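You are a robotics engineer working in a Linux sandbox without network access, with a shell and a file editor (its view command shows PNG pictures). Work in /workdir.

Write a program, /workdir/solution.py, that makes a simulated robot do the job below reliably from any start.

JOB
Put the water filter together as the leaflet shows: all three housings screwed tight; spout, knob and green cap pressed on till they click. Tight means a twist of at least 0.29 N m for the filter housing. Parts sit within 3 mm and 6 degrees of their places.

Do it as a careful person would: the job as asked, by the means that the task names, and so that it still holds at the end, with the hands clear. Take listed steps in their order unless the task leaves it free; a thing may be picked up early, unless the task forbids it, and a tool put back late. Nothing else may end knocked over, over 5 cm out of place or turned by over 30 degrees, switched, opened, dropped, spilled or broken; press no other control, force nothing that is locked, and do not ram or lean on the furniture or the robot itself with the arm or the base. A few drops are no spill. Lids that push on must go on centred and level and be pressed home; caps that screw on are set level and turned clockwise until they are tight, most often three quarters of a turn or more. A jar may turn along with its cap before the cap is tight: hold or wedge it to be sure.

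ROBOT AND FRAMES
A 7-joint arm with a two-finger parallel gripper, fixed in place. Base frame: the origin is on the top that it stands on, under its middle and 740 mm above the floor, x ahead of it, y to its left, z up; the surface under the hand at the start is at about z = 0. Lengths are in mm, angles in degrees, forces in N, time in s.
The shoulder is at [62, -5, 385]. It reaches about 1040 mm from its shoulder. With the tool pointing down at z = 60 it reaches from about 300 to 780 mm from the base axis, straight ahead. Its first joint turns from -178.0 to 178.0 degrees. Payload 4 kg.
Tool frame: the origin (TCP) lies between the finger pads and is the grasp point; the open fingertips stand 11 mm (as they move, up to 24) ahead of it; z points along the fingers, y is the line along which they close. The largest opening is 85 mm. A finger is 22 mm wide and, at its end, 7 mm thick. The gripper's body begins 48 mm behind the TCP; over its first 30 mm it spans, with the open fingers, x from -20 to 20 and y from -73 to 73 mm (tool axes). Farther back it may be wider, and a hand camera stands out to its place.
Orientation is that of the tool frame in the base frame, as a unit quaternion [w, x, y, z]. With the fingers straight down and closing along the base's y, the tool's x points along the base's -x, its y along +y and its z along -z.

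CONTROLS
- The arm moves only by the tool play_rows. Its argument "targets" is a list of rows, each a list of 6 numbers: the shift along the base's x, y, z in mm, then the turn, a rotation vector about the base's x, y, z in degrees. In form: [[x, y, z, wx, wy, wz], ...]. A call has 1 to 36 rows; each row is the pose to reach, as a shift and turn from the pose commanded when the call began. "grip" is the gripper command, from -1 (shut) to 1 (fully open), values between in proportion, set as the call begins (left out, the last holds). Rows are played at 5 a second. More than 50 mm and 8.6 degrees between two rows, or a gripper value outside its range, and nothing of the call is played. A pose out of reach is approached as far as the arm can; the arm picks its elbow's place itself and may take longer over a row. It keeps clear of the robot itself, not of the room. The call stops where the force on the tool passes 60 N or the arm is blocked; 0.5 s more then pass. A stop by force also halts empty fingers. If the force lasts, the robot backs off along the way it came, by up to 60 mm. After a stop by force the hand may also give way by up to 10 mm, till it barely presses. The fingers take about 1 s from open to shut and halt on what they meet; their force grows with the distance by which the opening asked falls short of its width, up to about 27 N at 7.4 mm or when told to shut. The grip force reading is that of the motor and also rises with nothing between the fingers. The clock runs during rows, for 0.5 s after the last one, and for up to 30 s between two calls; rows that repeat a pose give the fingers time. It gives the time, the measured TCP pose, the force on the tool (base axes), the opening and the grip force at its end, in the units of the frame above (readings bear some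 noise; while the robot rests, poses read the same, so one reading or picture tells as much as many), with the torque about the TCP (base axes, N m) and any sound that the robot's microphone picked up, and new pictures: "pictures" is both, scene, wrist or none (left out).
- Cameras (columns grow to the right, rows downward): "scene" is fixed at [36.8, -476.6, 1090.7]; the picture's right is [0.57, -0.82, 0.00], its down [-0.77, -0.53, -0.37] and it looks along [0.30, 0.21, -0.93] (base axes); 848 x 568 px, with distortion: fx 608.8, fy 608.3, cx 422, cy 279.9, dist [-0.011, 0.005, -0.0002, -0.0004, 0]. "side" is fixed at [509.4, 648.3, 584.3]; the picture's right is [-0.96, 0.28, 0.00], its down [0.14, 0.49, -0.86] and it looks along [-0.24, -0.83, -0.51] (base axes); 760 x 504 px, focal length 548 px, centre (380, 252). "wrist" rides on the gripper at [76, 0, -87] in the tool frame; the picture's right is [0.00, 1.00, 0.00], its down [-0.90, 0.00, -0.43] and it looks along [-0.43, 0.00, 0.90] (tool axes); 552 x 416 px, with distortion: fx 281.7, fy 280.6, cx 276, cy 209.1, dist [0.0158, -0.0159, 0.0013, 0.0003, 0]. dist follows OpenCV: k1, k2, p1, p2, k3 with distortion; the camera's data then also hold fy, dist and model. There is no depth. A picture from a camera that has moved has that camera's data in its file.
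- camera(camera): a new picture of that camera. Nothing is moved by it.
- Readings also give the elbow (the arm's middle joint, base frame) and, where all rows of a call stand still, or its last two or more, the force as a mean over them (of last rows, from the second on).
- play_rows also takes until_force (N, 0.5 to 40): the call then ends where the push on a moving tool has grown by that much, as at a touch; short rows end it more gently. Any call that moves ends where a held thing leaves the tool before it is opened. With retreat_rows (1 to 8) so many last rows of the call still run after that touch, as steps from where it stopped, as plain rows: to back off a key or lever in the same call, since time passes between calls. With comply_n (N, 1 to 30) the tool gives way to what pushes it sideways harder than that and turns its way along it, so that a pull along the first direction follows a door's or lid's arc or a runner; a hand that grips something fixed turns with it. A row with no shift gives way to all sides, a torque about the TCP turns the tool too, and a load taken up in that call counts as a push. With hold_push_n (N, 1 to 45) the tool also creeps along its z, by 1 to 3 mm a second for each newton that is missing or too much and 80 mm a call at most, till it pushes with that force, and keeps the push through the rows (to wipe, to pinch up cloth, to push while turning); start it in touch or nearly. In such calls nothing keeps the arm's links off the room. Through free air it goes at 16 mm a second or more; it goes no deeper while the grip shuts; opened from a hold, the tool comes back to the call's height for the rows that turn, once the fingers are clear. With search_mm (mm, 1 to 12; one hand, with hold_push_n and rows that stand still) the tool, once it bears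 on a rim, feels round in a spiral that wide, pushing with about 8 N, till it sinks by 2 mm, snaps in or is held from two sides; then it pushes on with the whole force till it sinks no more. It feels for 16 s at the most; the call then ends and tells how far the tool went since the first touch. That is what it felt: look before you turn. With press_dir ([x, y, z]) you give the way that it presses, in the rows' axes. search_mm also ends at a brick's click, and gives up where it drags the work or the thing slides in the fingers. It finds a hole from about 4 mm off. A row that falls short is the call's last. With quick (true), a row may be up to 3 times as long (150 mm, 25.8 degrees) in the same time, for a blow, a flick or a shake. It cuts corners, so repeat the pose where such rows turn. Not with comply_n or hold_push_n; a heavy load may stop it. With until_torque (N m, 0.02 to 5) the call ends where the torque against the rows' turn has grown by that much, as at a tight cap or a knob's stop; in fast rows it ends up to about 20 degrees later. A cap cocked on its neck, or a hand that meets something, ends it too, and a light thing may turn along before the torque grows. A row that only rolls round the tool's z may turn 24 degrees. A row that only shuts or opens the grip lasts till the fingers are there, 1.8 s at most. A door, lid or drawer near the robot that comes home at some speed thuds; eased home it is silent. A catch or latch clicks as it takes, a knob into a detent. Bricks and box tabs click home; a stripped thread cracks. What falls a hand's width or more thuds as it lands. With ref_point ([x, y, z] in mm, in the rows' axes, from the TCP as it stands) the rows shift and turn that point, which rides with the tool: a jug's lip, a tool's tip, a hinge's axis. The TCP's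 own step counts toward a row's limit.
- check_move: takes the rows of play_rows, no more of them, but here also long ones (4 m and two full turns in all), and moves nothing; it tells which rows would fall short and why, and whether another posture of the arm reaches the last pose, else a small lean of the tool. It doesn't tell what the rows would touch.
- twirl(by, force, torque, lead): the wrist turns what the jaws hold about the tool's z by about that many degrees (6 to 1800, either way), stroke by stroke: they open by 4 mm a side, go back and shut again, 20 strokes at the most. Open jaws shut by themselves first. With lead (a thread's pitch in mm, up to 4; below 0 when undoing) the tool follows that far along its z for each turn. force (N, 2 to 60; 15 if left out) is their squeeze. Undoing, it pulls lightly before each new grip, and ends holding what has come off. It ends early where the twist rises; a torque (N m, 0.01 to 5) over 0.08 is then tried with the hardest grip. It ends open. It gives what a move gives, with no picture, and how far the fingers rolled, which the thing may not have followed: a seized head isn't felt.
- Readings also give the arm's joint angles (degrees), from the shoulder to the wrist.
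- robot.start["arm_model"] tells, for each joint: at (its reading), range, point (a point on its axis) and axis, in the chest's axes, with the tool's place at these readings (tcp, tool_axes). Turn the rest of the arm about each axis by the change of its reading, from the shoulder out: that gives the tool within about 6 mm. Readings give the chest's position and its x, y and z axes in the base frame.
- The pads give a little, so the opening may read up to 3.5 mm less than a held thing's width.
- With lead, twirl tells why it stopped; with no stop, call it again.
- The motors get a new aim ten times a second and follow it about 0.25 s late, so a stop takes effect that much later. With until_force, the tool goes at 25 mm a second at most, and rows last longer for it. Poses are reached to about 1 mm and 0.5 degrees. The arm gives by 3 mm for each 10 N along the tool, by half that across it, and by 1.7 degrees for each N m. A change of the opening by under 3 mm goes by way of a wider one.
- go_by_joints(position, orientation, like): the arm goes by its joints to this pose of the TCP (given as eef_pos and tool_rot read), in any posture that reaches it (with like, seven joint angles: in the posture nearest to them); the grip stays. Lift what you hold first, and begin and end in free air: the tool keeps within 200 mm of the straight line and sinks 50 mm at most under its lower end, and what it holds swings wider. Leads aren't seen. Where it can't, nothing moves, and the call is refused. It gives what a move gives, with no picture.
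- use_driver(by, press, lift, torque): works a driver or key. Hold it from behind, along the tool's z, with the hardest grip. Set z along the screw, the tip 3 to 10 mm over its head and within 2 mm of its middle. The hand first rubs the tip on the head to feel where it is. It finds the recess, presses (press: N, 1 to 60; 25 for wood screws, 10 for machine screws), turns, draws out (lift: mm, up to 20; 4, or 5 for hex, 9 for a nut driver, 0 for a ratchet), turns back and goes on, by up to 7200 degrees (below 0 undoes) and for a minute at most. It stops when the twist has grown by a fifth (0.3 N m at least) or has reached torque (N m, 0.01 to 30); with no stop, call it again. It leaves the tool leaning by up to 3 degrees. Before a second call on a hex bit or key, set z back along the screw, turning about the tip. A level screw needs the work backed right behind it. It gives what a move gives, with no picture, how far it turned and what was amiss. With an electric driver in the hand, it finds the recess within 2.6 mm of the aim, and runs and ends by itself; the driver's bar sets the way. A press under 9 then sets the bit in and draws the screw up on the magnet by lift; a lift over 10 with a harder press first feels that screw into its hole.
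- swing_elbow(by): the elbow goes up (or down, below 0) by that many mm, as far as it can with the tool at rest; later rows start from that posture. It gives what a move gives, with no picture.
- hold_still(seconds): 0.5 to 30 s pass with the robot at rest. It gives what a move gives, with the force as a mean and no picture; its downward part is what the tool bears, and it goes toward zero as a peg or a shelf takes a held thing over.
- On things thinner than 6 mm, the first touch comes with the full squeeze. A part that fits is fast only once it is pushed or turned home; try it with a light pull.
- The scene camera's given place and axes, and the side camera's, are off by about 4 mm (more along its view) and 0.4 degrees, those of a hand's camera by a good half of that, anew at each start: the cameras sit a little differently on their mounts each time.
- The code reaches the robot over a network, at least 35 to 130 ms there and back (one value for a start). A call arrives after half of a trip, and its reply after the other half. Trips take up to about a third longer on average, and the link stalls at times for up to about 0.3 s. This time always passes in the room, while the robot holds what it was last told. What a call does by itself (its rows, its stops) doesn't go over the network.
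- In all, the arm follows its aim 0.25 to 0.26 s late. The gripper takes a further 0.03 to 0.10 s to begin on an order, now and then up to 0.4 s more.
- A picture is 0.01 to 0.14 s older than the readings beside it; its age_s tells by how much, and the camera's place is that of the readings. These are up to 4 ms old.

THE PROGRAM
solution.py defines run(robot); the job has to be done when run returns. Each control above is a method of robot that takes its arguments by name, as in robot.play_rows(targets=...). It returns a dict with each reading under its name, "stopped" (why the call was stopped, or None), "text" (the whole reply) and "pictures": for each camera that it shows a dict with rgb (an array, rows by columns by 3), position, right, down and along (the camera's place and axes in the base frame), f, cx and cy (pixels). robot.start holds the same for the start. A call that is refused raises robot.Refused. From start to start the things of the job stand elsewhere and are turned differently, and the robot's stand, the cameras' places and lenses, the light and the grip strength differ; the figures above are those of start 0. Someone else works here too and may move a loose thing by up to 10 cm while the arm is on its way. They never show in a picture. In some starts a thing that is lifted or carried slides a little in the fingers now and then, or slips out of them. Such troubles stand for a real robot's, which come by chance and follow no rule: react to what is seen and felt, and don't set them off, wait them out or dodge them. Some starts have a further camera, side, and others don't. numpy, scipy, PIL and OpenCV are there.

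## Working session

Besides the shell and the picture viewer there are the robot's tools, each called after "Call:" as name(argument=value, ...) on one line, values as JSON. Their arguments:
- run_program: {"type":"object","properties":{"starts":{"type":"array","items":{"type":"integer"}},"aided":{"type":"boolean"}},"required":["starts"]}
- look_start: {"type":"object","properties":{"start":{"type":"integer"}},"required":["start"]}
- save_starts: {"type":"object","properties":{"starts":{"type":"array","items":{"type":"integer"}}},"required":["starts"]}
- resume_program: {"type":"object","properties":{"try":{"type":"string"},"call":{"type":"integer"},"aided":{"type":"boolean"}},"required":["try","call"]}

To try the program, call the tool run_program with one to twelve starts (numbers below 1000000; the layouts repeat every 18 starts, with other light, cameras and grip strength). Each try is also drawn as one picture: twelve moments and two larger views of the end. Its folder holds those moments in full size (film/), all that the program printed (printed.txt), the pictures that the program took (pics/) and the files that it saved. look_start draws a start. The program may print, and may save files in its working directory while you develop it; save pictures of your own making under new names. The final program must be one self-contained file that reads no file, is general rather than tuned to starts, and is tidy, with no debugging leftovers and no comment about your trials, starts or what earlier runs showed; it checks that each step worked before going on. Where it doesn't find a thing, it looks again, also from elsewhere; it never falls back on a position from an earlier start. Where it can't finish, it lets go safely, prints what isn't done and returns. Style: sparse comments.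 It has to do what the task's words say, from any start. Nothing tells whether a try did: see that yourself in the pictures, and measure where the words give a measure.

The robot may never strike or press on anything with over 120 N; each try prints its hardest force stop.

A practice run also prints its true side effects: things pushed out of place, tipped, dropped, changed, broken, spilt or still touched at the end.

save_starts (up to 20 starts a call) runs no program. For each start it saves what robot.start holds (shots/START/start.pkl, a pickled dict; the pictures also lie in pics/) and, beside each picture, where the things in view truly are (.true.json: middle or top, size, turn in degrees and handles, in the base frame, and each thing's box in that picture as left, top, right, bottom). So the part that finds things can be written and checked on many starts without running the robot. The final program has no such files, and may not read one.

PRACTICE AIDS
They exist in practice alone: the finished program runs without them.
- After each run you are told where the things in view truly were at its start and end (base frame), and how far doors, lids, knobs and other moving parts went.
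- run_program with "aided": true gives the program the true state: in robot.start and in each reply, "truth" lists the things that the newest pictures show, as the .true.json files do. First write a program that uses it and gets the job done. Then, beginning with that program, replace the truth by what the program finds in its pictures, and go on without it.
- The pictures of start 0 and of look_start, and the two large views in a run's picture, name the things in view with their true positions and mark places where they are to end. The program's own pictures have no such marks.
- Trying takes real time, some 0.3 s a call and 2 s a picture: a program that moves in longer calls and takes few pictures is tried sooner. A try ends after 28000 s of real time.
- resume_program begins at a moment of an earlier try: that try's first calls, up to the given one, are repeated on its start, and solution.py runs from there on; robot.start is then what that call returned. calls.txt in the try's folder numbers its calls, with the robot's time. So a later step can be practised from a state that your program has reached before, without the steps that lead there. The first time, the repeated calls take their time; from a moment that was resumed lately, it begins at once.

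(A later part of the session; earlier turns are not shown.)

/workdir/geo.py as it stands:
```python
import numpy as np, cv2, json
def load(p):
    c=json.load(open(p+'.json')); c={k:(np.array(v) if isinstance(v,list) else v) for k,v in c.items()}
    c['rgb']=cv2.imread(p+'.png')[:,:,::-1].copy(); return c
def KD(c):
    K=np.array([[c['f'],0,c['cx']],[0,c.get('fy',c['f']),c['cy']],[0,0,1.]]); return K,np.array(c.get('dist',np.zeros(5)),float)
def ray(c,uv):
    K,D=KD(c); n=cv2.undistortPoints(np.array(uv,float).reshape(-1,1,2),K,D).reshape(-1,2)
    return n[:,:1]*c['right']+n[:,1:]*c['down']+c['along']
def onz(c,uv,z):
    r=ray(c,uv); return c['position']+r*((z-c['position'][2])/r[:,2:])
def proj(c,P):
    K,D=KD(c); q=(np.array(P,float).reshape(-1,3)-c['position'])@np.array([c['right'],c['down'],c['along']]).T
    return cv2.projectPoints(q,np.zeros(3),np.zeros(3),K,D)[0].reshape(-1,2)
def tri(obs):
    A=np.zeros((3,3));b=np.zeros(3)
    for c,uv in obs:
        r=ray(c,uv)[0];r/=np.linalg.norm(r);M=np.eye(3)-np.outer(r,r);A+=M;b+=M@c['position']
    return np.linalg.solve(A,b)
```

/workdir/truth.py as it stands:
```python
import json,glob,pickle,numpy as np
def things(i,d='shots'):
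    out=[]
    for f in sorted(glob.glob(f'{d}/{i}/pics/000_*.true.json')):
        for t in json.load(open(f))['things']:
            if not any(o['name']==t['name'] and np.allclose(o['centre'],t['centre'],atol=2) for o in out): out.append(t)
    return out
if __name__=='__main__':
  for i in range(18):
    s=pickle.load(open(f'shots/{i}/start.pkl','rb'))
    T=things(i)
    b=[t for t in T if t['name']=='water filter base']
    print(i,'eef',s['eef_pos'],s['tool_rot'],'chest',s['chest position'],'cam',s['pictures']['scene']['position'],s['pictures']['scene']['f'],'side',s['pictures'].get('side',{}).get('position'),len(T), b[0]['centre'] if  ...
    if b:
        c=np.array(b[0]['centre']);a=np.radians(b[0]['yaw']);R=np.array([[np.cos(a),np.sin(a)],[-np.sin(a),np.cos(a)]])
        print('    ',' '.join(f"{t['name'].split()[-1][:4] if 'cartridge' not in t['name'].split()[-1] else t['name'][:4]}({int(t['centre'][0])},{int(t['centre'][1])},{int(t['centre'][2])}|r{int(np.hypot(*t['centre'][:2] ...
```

View /workdir/pics/a.png

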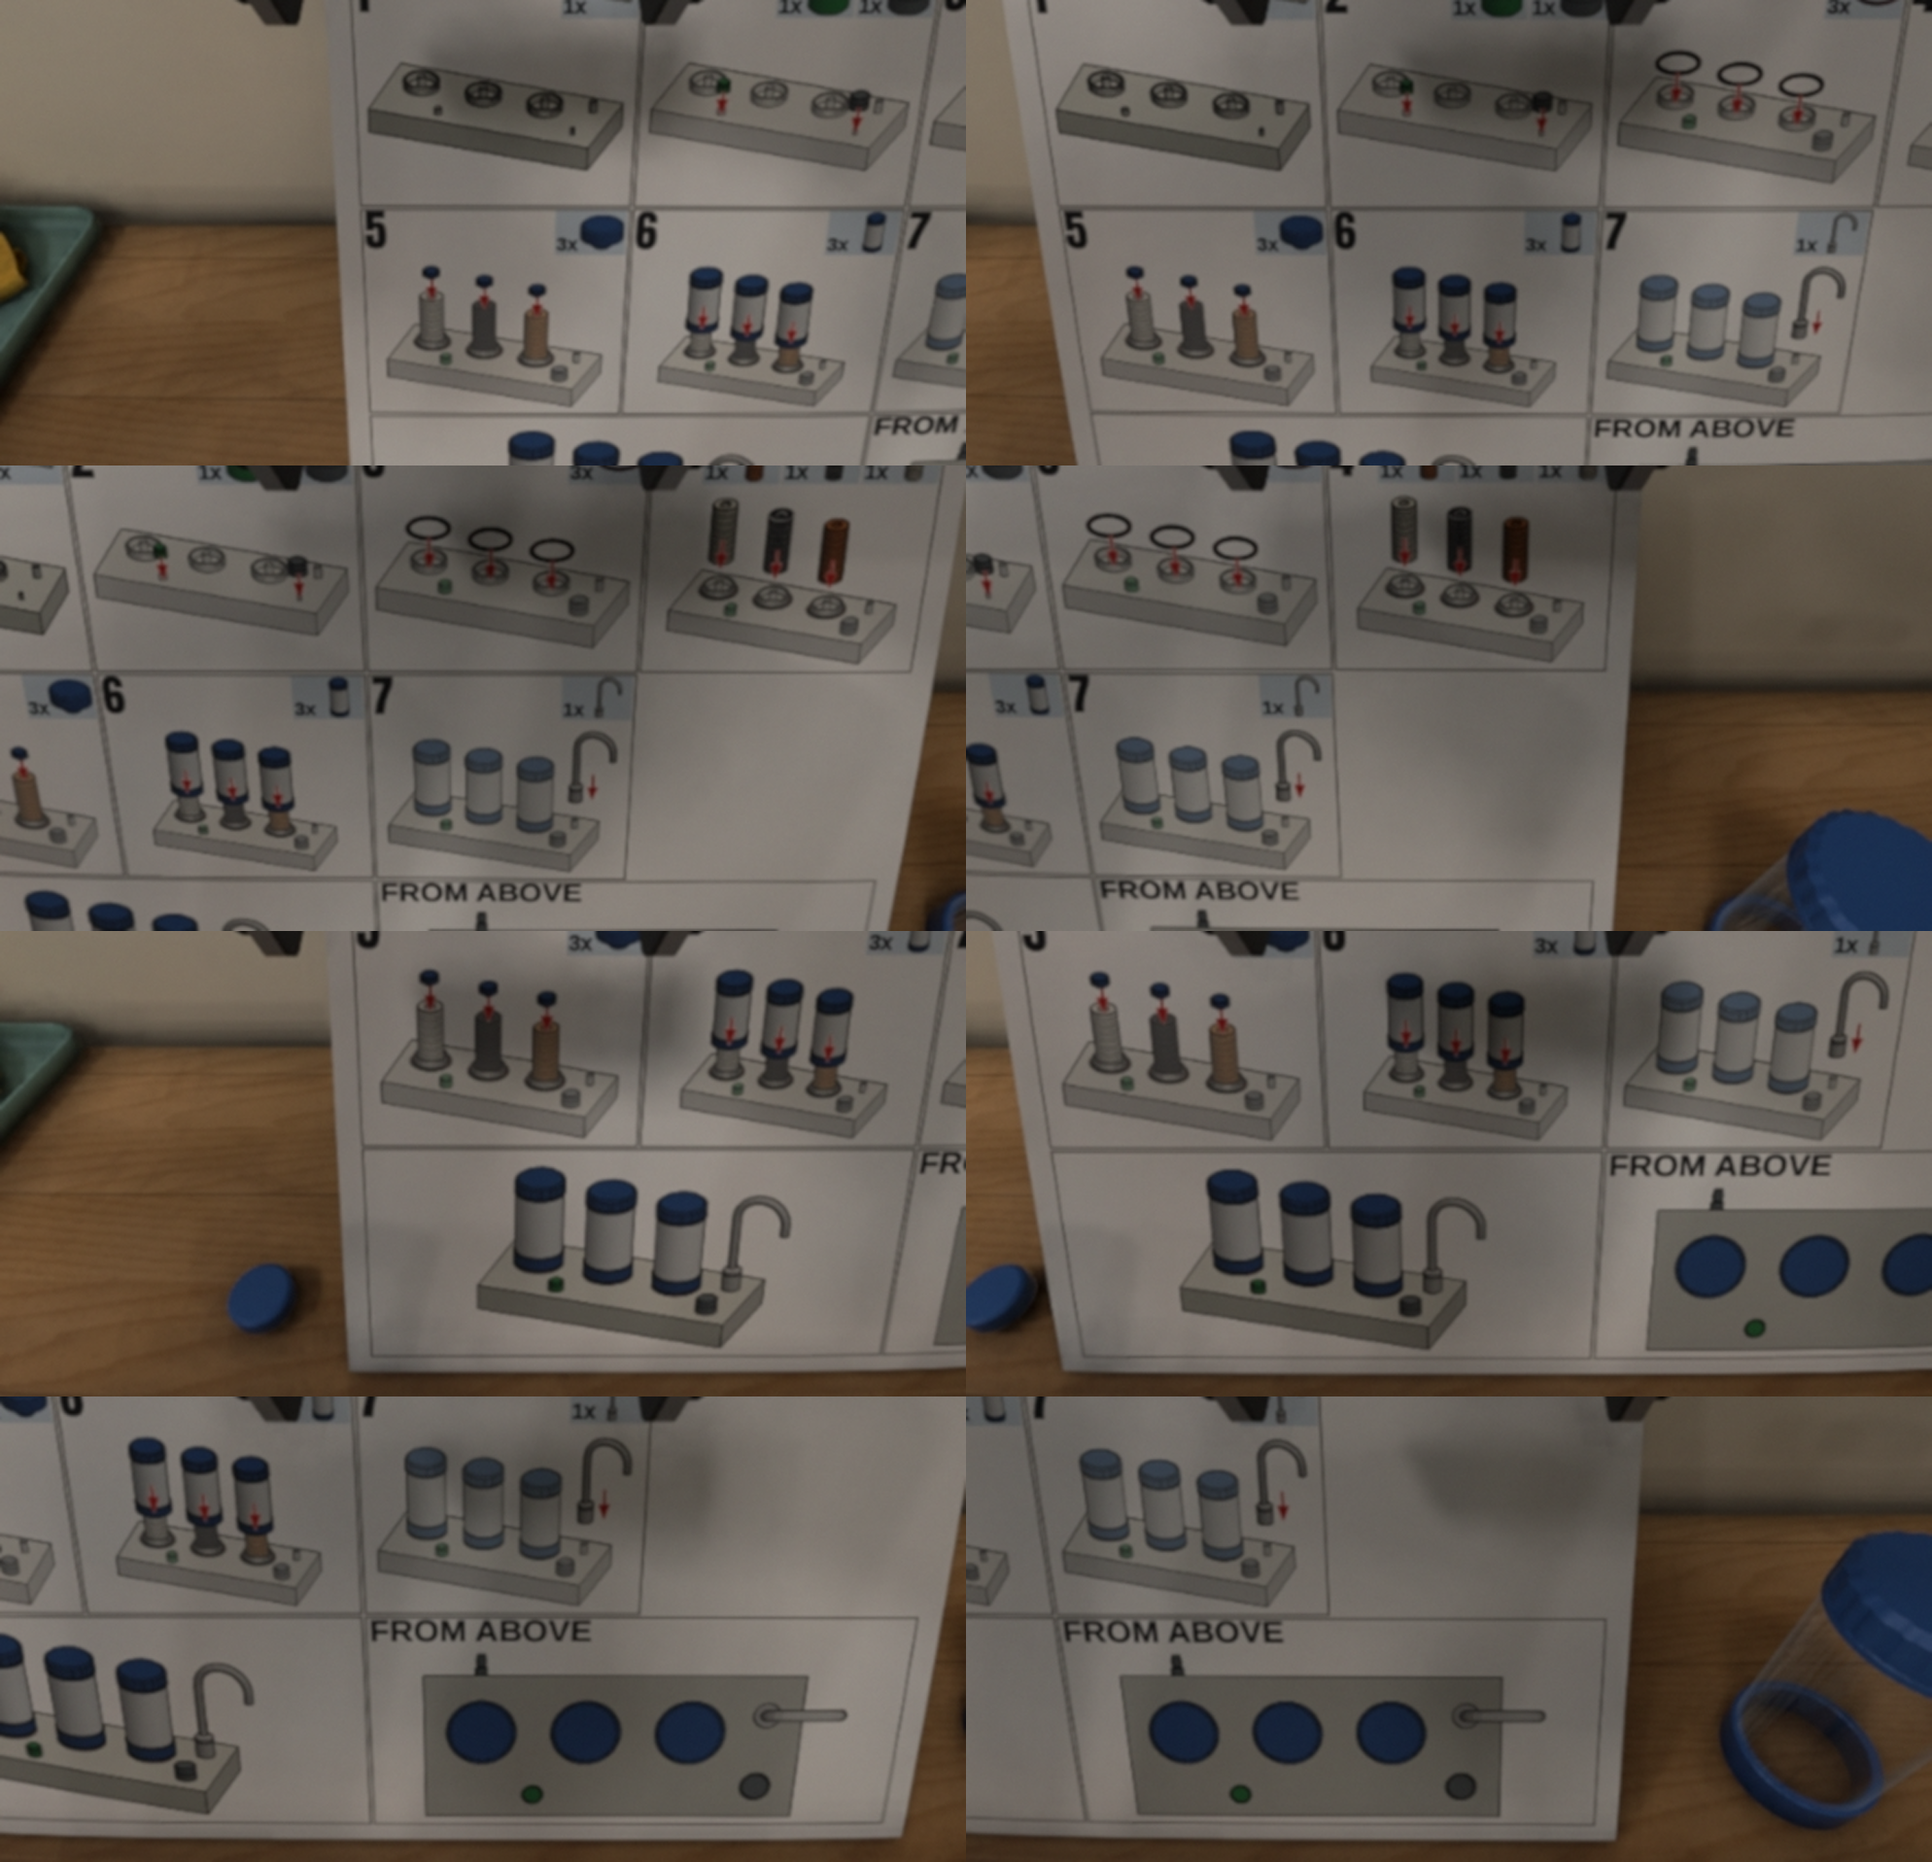

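```bash
cd /workdir; python3 -c "
import cv2,glob,numpy as np
ims=[cv2.imread(f'runs/003_start0/pics/{n}_wrist.png') for n in ('013','015','016')]
up=lambda i: cv2.resize(i,None,fx=1.8,fy=1.8,interpolation=cv2.INTER_CUBIC)
cv2.imwrite('pics/a.png',np.vstack([np.hstack([up(ims[0]),up(ims[1])]),np.hstack([up(ims[2]),up(ims[2])*0])]))
"; head -30 runs/003_start0/printed.txt
```

```text
clock: 1.4
eef_pos: [450.1, -18.3, 329.6]
tool_rot: [0.001, 0.0, 1.0, 0.0]
ft_force: [-0.4, -0.2, 0.0]
torque: [-0.04, -0.04, 0.03]
finger_gap: 85.3
grasp_force: 0.1
joint angles: [38.4, 21.2, 55.8, 104.3, -19.4, 64.6, -155.9]
elbow: [185.7, 93.0, 773.9]
joints allow a turn about the tool's z of: [70.0, -360.0]
chest position: [0.1, -0.0, 384.9]
chest axes: [[1.0, 0.0, 0.0], [0.0, 1.0, 0.0], [0.0, 0.0, 1.0]]
clock: 2.9
eef_pos: [579.9, -31.2, 260.2]
tool_rot: [0.216, -0.002, 0.976, 0.001]
ft_force: [0.0, 0.3, 0.1]
torque: [-0.01, -0.02, -0.03]
finger_gap: 85.3
grasp_force: 0.1
joint angles: [22.8, 27.5, 38.2, 112.9, -48.7, 27.5, -130.8]
elbow: [244.8, 70.9, 754.9]
joints allow a turn about the tool's z of: [60.0, -360.0]
chest position: [0.1, -0.0, 384.9]
chest axes: [[1.0, 0.0, 0.0], [0.0, 1.0, 0.0], [0.0, 0.0, 1.0]]
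clock: 4.3
eef_pos: [579.8, -130.9, 260.6]
tool_rot: [0.216, -0.002, 0.976, 0.002]
ft_force: [-0.4, -0.3, 0.3]
torque: [-0.01, 0.0, 0.0]
finger_gap: 85.3
```

View /workdir/pics/a.png

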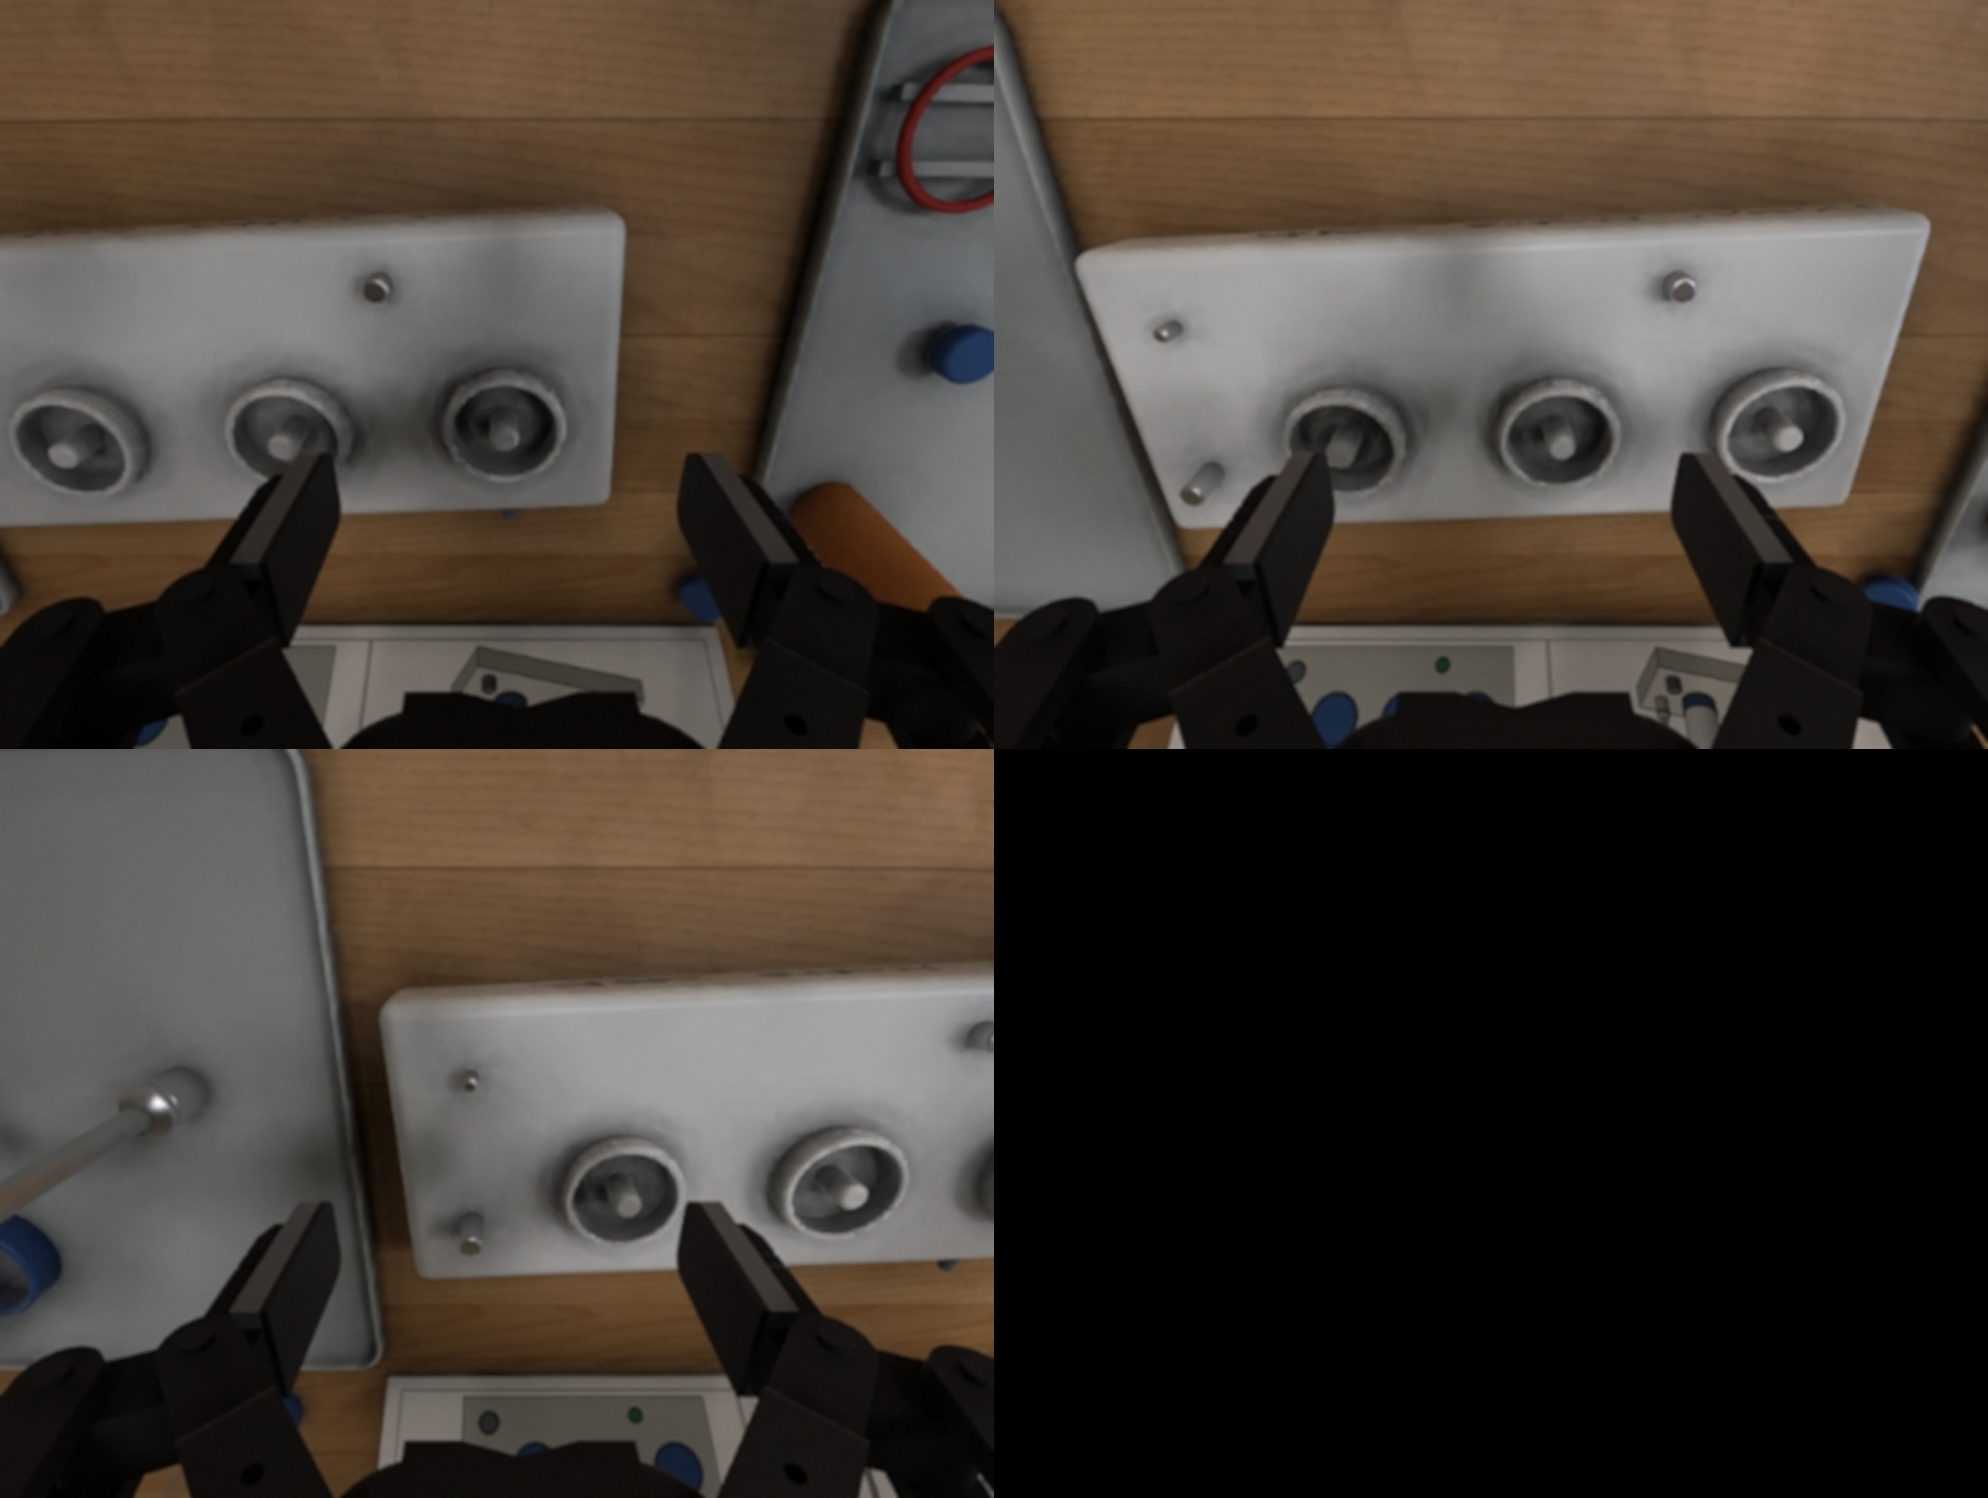

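View /workdir/runs/003_start0/film.png

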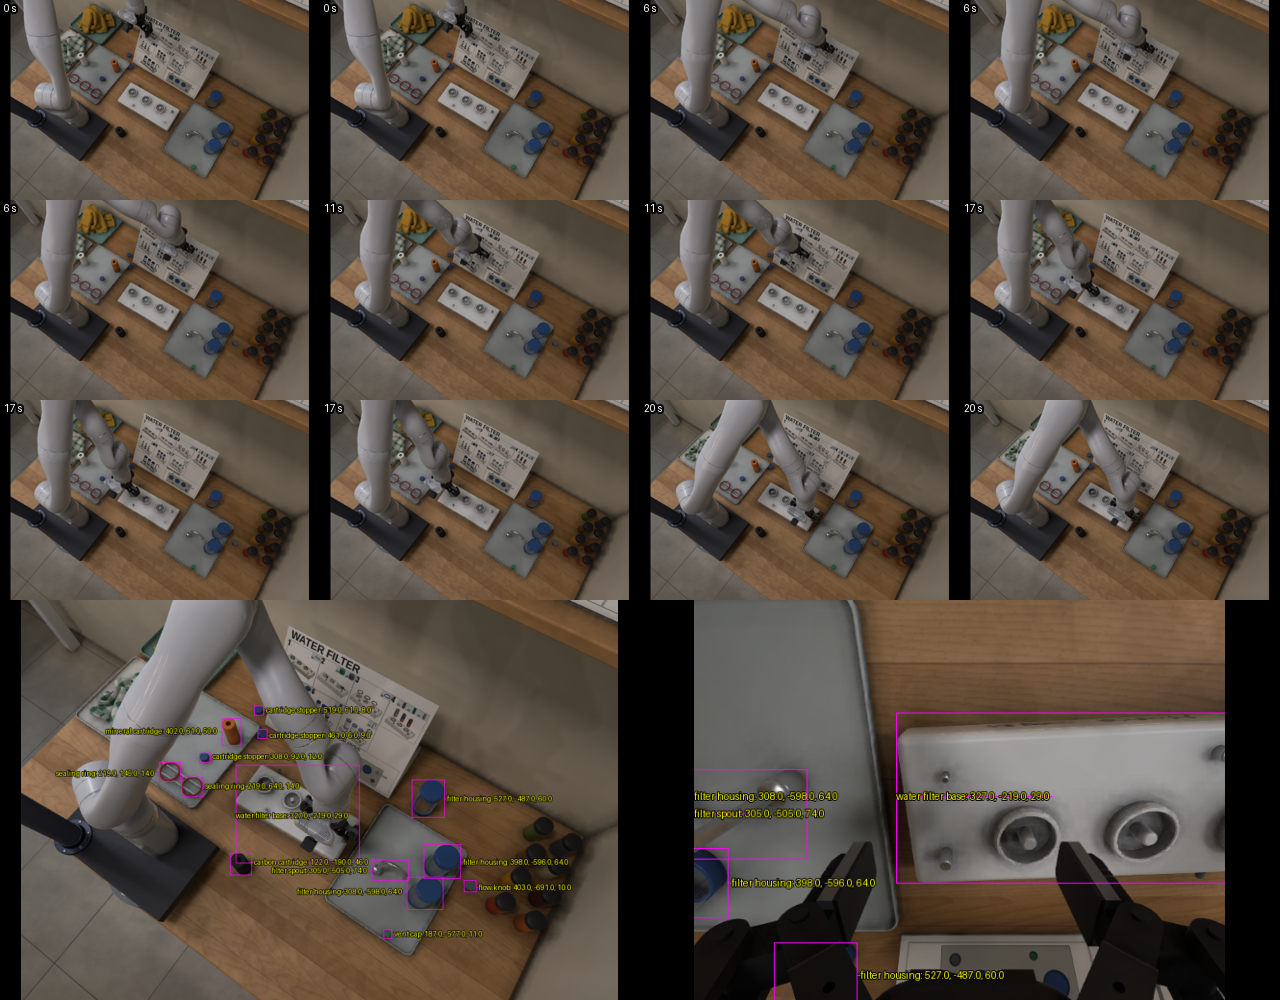

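```bash
cd /workdir; python3 -c "
import pickle,numpy as np,cv2
from scipy.spatial.transform import Rotation as Rot
ims=[]
for i in range(18):
    s=pickle.load(open(f'shots/{i}/start.pkl','rb'));w=s['pictures']['wrist']
    q=s['tool_rot'];R=Rot.from_quat(q[1:]+q[:1])
    print(i,np.round(R.inv().apply(w['position']-s['eef_pos']),1),np.round(R.inv().apply(w['along']),3),np.round(R.inv().apply(w['right']),3),w['f'],w.get('fy'),w['cx'],w['cy'],w['rgb'].shape,w.get('dist'),w.get('model'),s['pictures']['scene']['rgb'].shape,s['pictures']['scene'].get('model'),s['joint angles'])
    ims.append(cv2.resize(w['rgb'][:,:,::-1],(400,300)))
ims+=[ims[0]*0]*2
cv2.imwrite('pics/a.png',np.vstack([np.hstack(ims[i:i+5]) for i in range(0,20,5)]))
"
```

```text
0 [ 75.4   0.7 -87.3] [-0.432  0.002  0.902] [ 0.     1.    -0.002] 281.7 280.6 276.0 209.1 (416, 552, 3) [ 0.0158 -0.0159  0.0013  0.0003  0.    ] radial (568, 848, 3) radial [26.9, 38.1, 47.8, 93.3, -31.0, 62.6, -150.5]
1 [ 76.3   0.3 -87.1] [-0.43  -0.     0.903] [-0.001  1.    -0.   ] 281.7 280.6 276.0 209.1 (416, 552, 3) [ 0.0158 -0.0159  0.0013  0.0003  0.    ] radial (568, 848, 3) radial [-56.1, 24.0, 6.4, 99.5, -3.1, 56.7, -116.3]
2 [ 75.7   0.6 -87. ] [-0.431 -0.     0.902] [0.001 1.    0.001] 281.7 280.6 276.0 209.1 (416, 552, 3) [ 0.0158 -0.0159  0.0013  0.0003  0.    ] radial (568, 848, 3) radial [45.2, 29.7, -6.6, 80.2, 3.4, 70.2, 128.0]
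3 [ 76.4   0.1 -87.3] [-0.43  -0.     0.903] [-0.  1.  0.] 281.7 280.6 276.0 209.1 (416, 552, 3) [ 0.0158 -0.0159  0.0013  0.0003  0.    ] radial (568, 848, 3) radial [-23.6, 42.7, -54.2, 89.7, 36.7, 66.8, 141.7]
4 [ 76.1   0.6 -87.2] [-0.43  -0.     0.903] [0. 1. 0.] 281.7 280.6 276.0 209.1 (416, 552, 3) [ 0.0158 -0.0159  0.0013  0.0003  0.    ] radial (568, 848, 3) radial [2.2, 27.8, -32.9, 102.5, 18.0, 55.0, 137.4]
5 [ 76.   -0.4 -87.1] [-0.43  -0.001  0.903] [-0.003  1.     0.   ] 281.7 280.6 276.0 209.1 (416, 552, 3) [ 0.0158 -0.0159  0.0013  0.0003  0.    ] radial (568, 848, 3) radial [4.4, 37.5, 39.8, 89.5, -26.1, 62.5, -138.2]
6 [ 75.1  -0.3 -87.3] [-0.43   0.001  0.903] [-0.     1.    -0.001] 281.7 280.6 276.0 209.1 (416, 552, 3) [ 0.0158 -0.0159  0.0013  0.0003  0.    ] radial (568, 848, 3) radial [84.8, 23.0, -5.5, 92.6, 2.4, 64.5, 89.0]
7 [ 75.9  -0.3 -87.1] [-0.431 -0.002  0.903] [-0.001  1.     0.002] 281.7 280.6 276.0 209.1 (416, 552, 3) [ 0.0158 -0.0159  0.0013  0.0003  0.    ] radial (568, 848, 3) radial [24.9, 34.5, 45.5, 90.2, -26.1, 66.5, -153.8]
8 [ 75.    0.4 -87.4] [-0.43   0.001  0.903] [ 0.     1.    -0.001] 281.7 280.6 276.0 209.1 (416, 552, 3) [ 0.0158 -0.0159  0.0013  0.0003  0.    ] radial (568, 848, 3) radial [-53.7, 27.8, 3.2, 86.3, -1.7, 65.9, -122.7]
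9 [ 76.1  -0.6 -87. ] [-0.43  -0.001  0.903] [-0.001  1.     0.001] 281.7 280.6 276.0 209.1 (416, 552, 3) [ 0.0158 -0.0159  0.0013  0.0003  0.    ] radial (568, 848, 3) radial [-22.9, 34.4, 23.0, 76.2, -13.4, 72.0, -133.6]
10 [ 75.4  -0.8 -87. ] [-0.431  0.     0.902] [0.001 1.    0.   ] 281.7 280.6 276.0 209.1 (416, 552, 3) [ 0.0158 -0.0159  0.0013  0.0003  0.    ] radial (568, 848, 3) radial [12.2, 35.3, 45.7, 89.4, -26.8, 66.7, -141.0]
11 [ 76.6   0.2 -87. ] [-0.431 -0.001  0.902] [-0.002  1.    -0.   ] 281.7 280.6 276.0 209.1 (416, 552, 3) [ 0.0158 -0.0159  0.0013  0.0003  0.    ] radial (568, 848, 3) radial [-52.5, 34.0, 3.3, 86.6, -2.1, 59.4, -123.7]
12 [ 75.8  -0.7 -87.1] [-0.431  0.001  0.903] [ 0.001  1.    -0.   ] 281.7 280.6 276.0 209.1 (416, 552, 3) [ 0.0158 -0.0159  0.0013  0.0003  0.    ] radial (568, 848, 3) radial [11.9, 39.4, 45.1, 81.8, -28.5, 70.6, -143.8]
13 [ 76.2   0.4 -87.4] [-0.431  0.     0.903] [ 0.  1. -0.] 281.7 280.6 276.0 209.1 (416, 552, 3) [ 0.0158 -0.0159  0.0013  0.0003  0.    ] radial (568, 848, 3) radial [-26.4, 34.5, -65.1, 87.9, 31.7, 78.0, 138.5]
14 [ 74.8  -0.1 -86.9] [-0.432  0.     0.902] [0.001 1.    0.   ] 281.7 280.6 276.0 209.1 (416, 552, 3) [ 0.0158 -0.0159  0.0013  0.0003  0.    ] radial (568, 848, 3) radial [44.2, 30.1, -8.4, 94.8, 5.1, 55.5, 125.6]
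15 [ 75.1   0.3 -86.9] [-0.431  0.001  0.902] [-0.     1.    -0.001] 281.7 280.6 276.0 209.1 (416, 552, 3) [ 0.0158 -0.0159  0.0013  0.0003  0.    ] radial (568, 848, 3) radial [58.3, 16.4, -4.3, 103.7, 1.4, 59.9, 116.8]
16 [ 75.5  -0.4 -87. ] [-0.43   0.     0.903] [ 0.  1. -0.] 281.7 280.6 276.0 209.1 (416, 552, 3) [ 0.0158 -0.0159  0.0013  0.0003  0.    ] radial (568, 848, 3) radial [50.0, 21.0, -6.2, 88.6, 2.4, 70.4, 123.5]
17 [ 76.1  -0.5 -87.1] [-0.429  0.     0.903] [0.001 1.    0.   ] 281.7 280.6 276.0 209.1 (416, 552, 3) [ 0.0158 -0.0159  0.0013  0.0003  0.    ] radial (568, 848, 3) radial [-31.8, 24.0, 12.1, 89.9, -5.3, 66.7, -135.0]
```

View /workdir/pics/a.png

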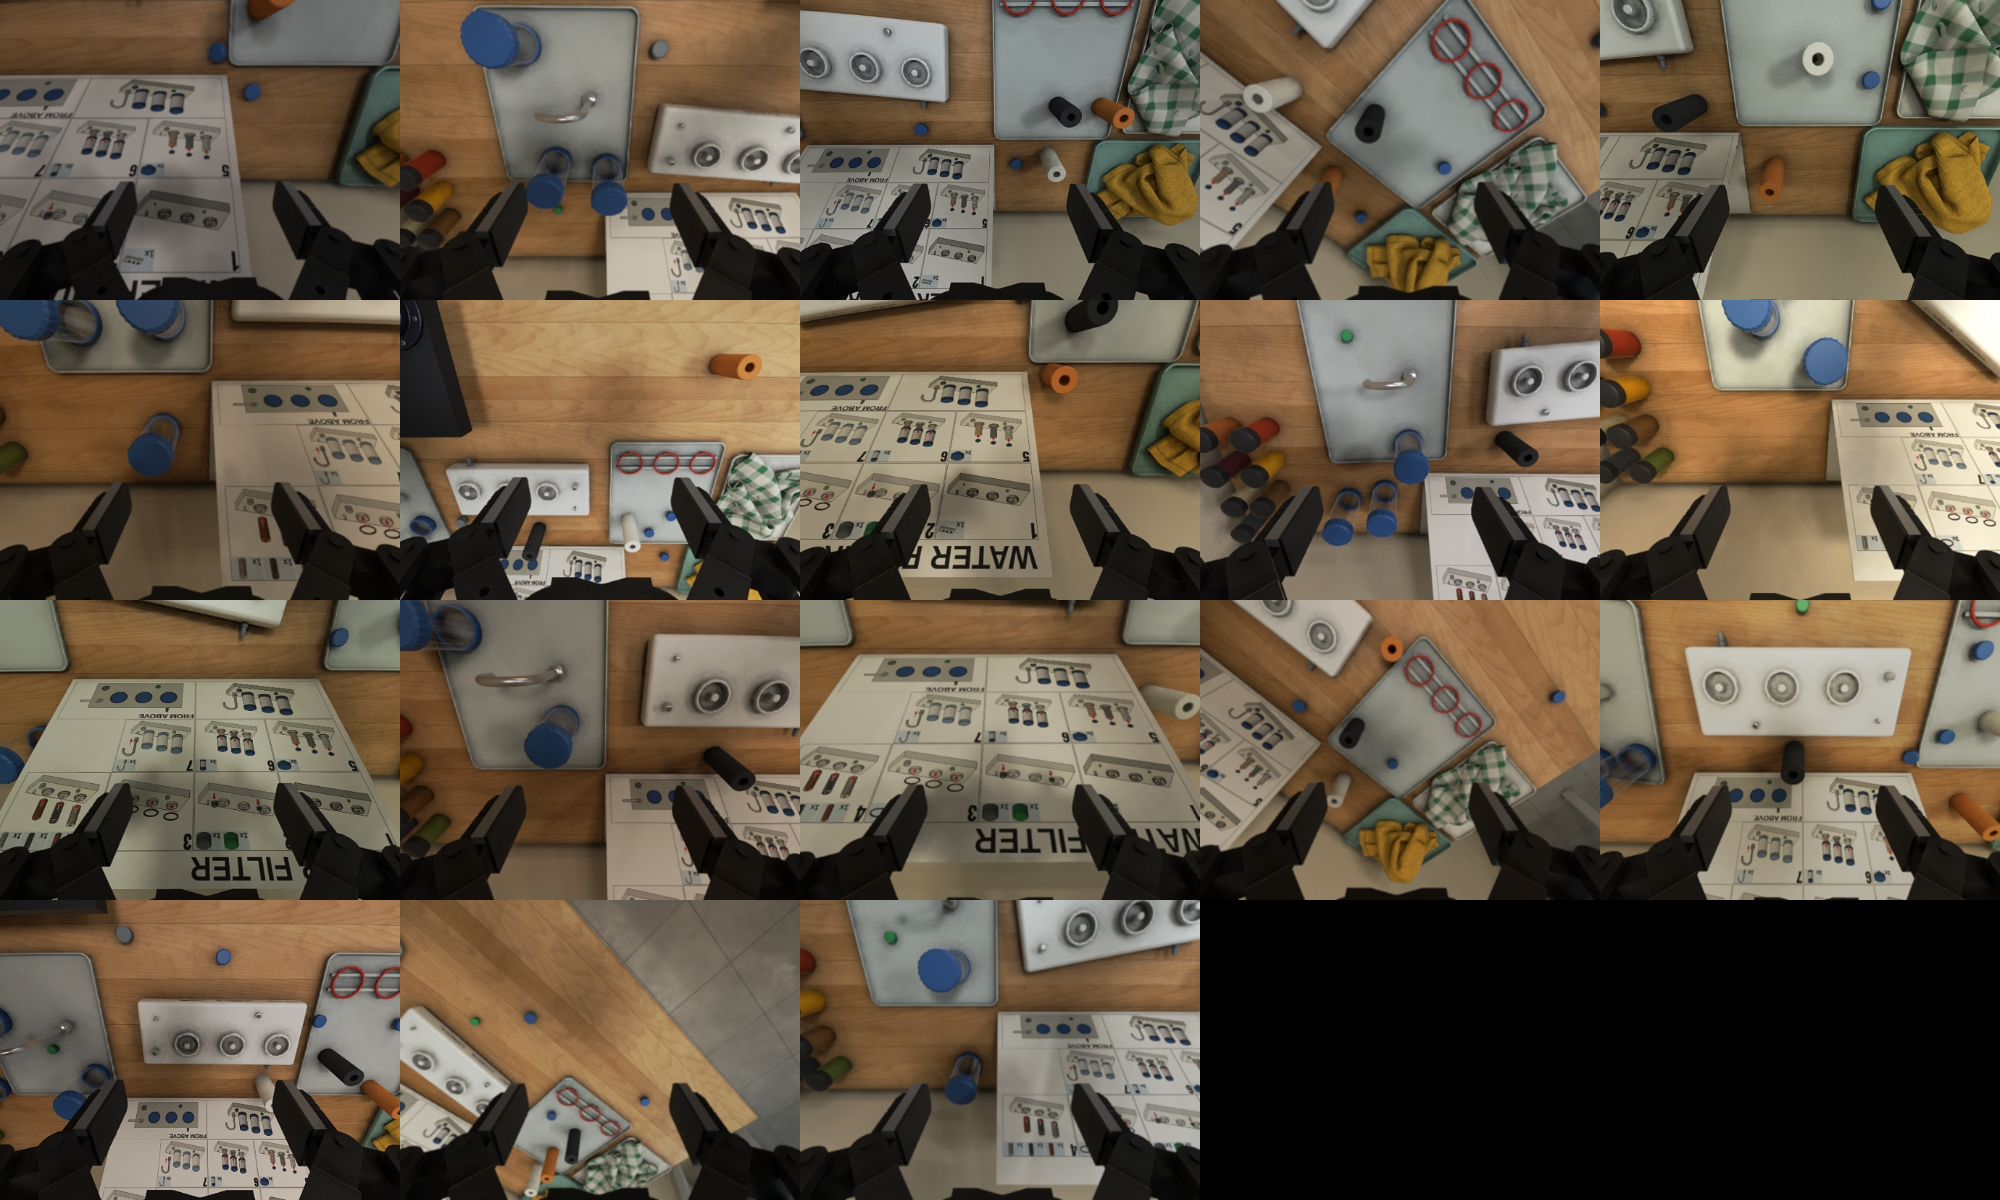

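```bash
cd /workdir; cat > rect.py <<'E'
from geo import *
from truth import things
def room(i):
    T=things(i); R=np.array([t['centre'][:2] for t in T if t['name']=='sealing ring']); yaw=[t['yaw'] for t in T if t['name']=='sealing ring'][0]+90
    a=np.radians(yaw); return R.mean(0),np.array([[np.cos(a),-np.sin(a)],[np.sin(a),np.cos(a)]])
if __name__=='__main__':
  ims=[]
  for i in range(18):
    o,M=room(i); c=load(f'shots/{i}/pics/000_scene')
    X,Y=np.meshgrid(np.arange(550,-400,-2.5),np.arange(450,-1100,-2.5),indexing='ij')
    P=np.stack([X.ravel(),Y.ravel()],1)@M.T+o
    uv=proj(c,np.c_[P,np.zeros(len(P))]).reshape(*X.shape,2).astype(np.float32)
    im=cv2.remap(c['rgb'][:,:,::-1],uv[...,0],uv[...,1],cv2.INTER_LINEAR)
    b=-o@M; cv2.circle(im,(int((450-b[1])/2.5),int((550-b[0])/2.5)),5,(0,0,255),-1); cv2.putText(im,str(i),(5,25),0,1,(0,255,255),2)
    ims.append(im); print(i,o,np.round(b), np.round(np.degrees(np.arctan2(M[1,0],M[0,0]))))
  cv2.imwrite('pics/a.png',np.vstack([np.hstack(ims[i:i+3]) for i in range(0,9,3)]))
  cv2.imwrite('pics/b.png',np.vstack([np.hstack(ims[i:i+3]) for i in range(9,18,3)]))
  cv2.imwrite('pics/c.png',cv2.resize(np.median(np.array(ims),0).astype(np.uint8),None,fx=2.5,fy=2.5))
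E
python3 rect.py
```

```text
0 [219. 145.] [-219. -145.] 0.0
1 [219. 195.] [-219. -195.] 0.0
2 [219. 495.] [-219. -495.] 0.0
3 [505.         194.66666667] [-219. -495.] -45.0
4 [219. 195.] [-219. -195.] 0.0
5 [219. 395.] [-219. -395.] 0.0
6 [219. 595.] [-219. -595.] 0.0
7 [219. 145.] [-219. -145.] 0.0
8 [219. 245.] [-219. -245.] 0.0
9 [219. 295.] [-219. -295.] 0.0
10 [219. 195.] [-219. -195.] 0.0
11 [219. 145.] [-219. -145.] 0.0
12 [219. 195.] [-219. -195.] 0.0
13 [505.         194.66666667] [-219. -495.] -45.0
14 [219. 695.] [-219. -695.] 0.0
15 [219. 695.] [-219. -695.] 0.0
16 [646.33333333 336.        ] [-219. -695.] -45.0
17 [169. 245.] [-169. -245.] 0.0
```

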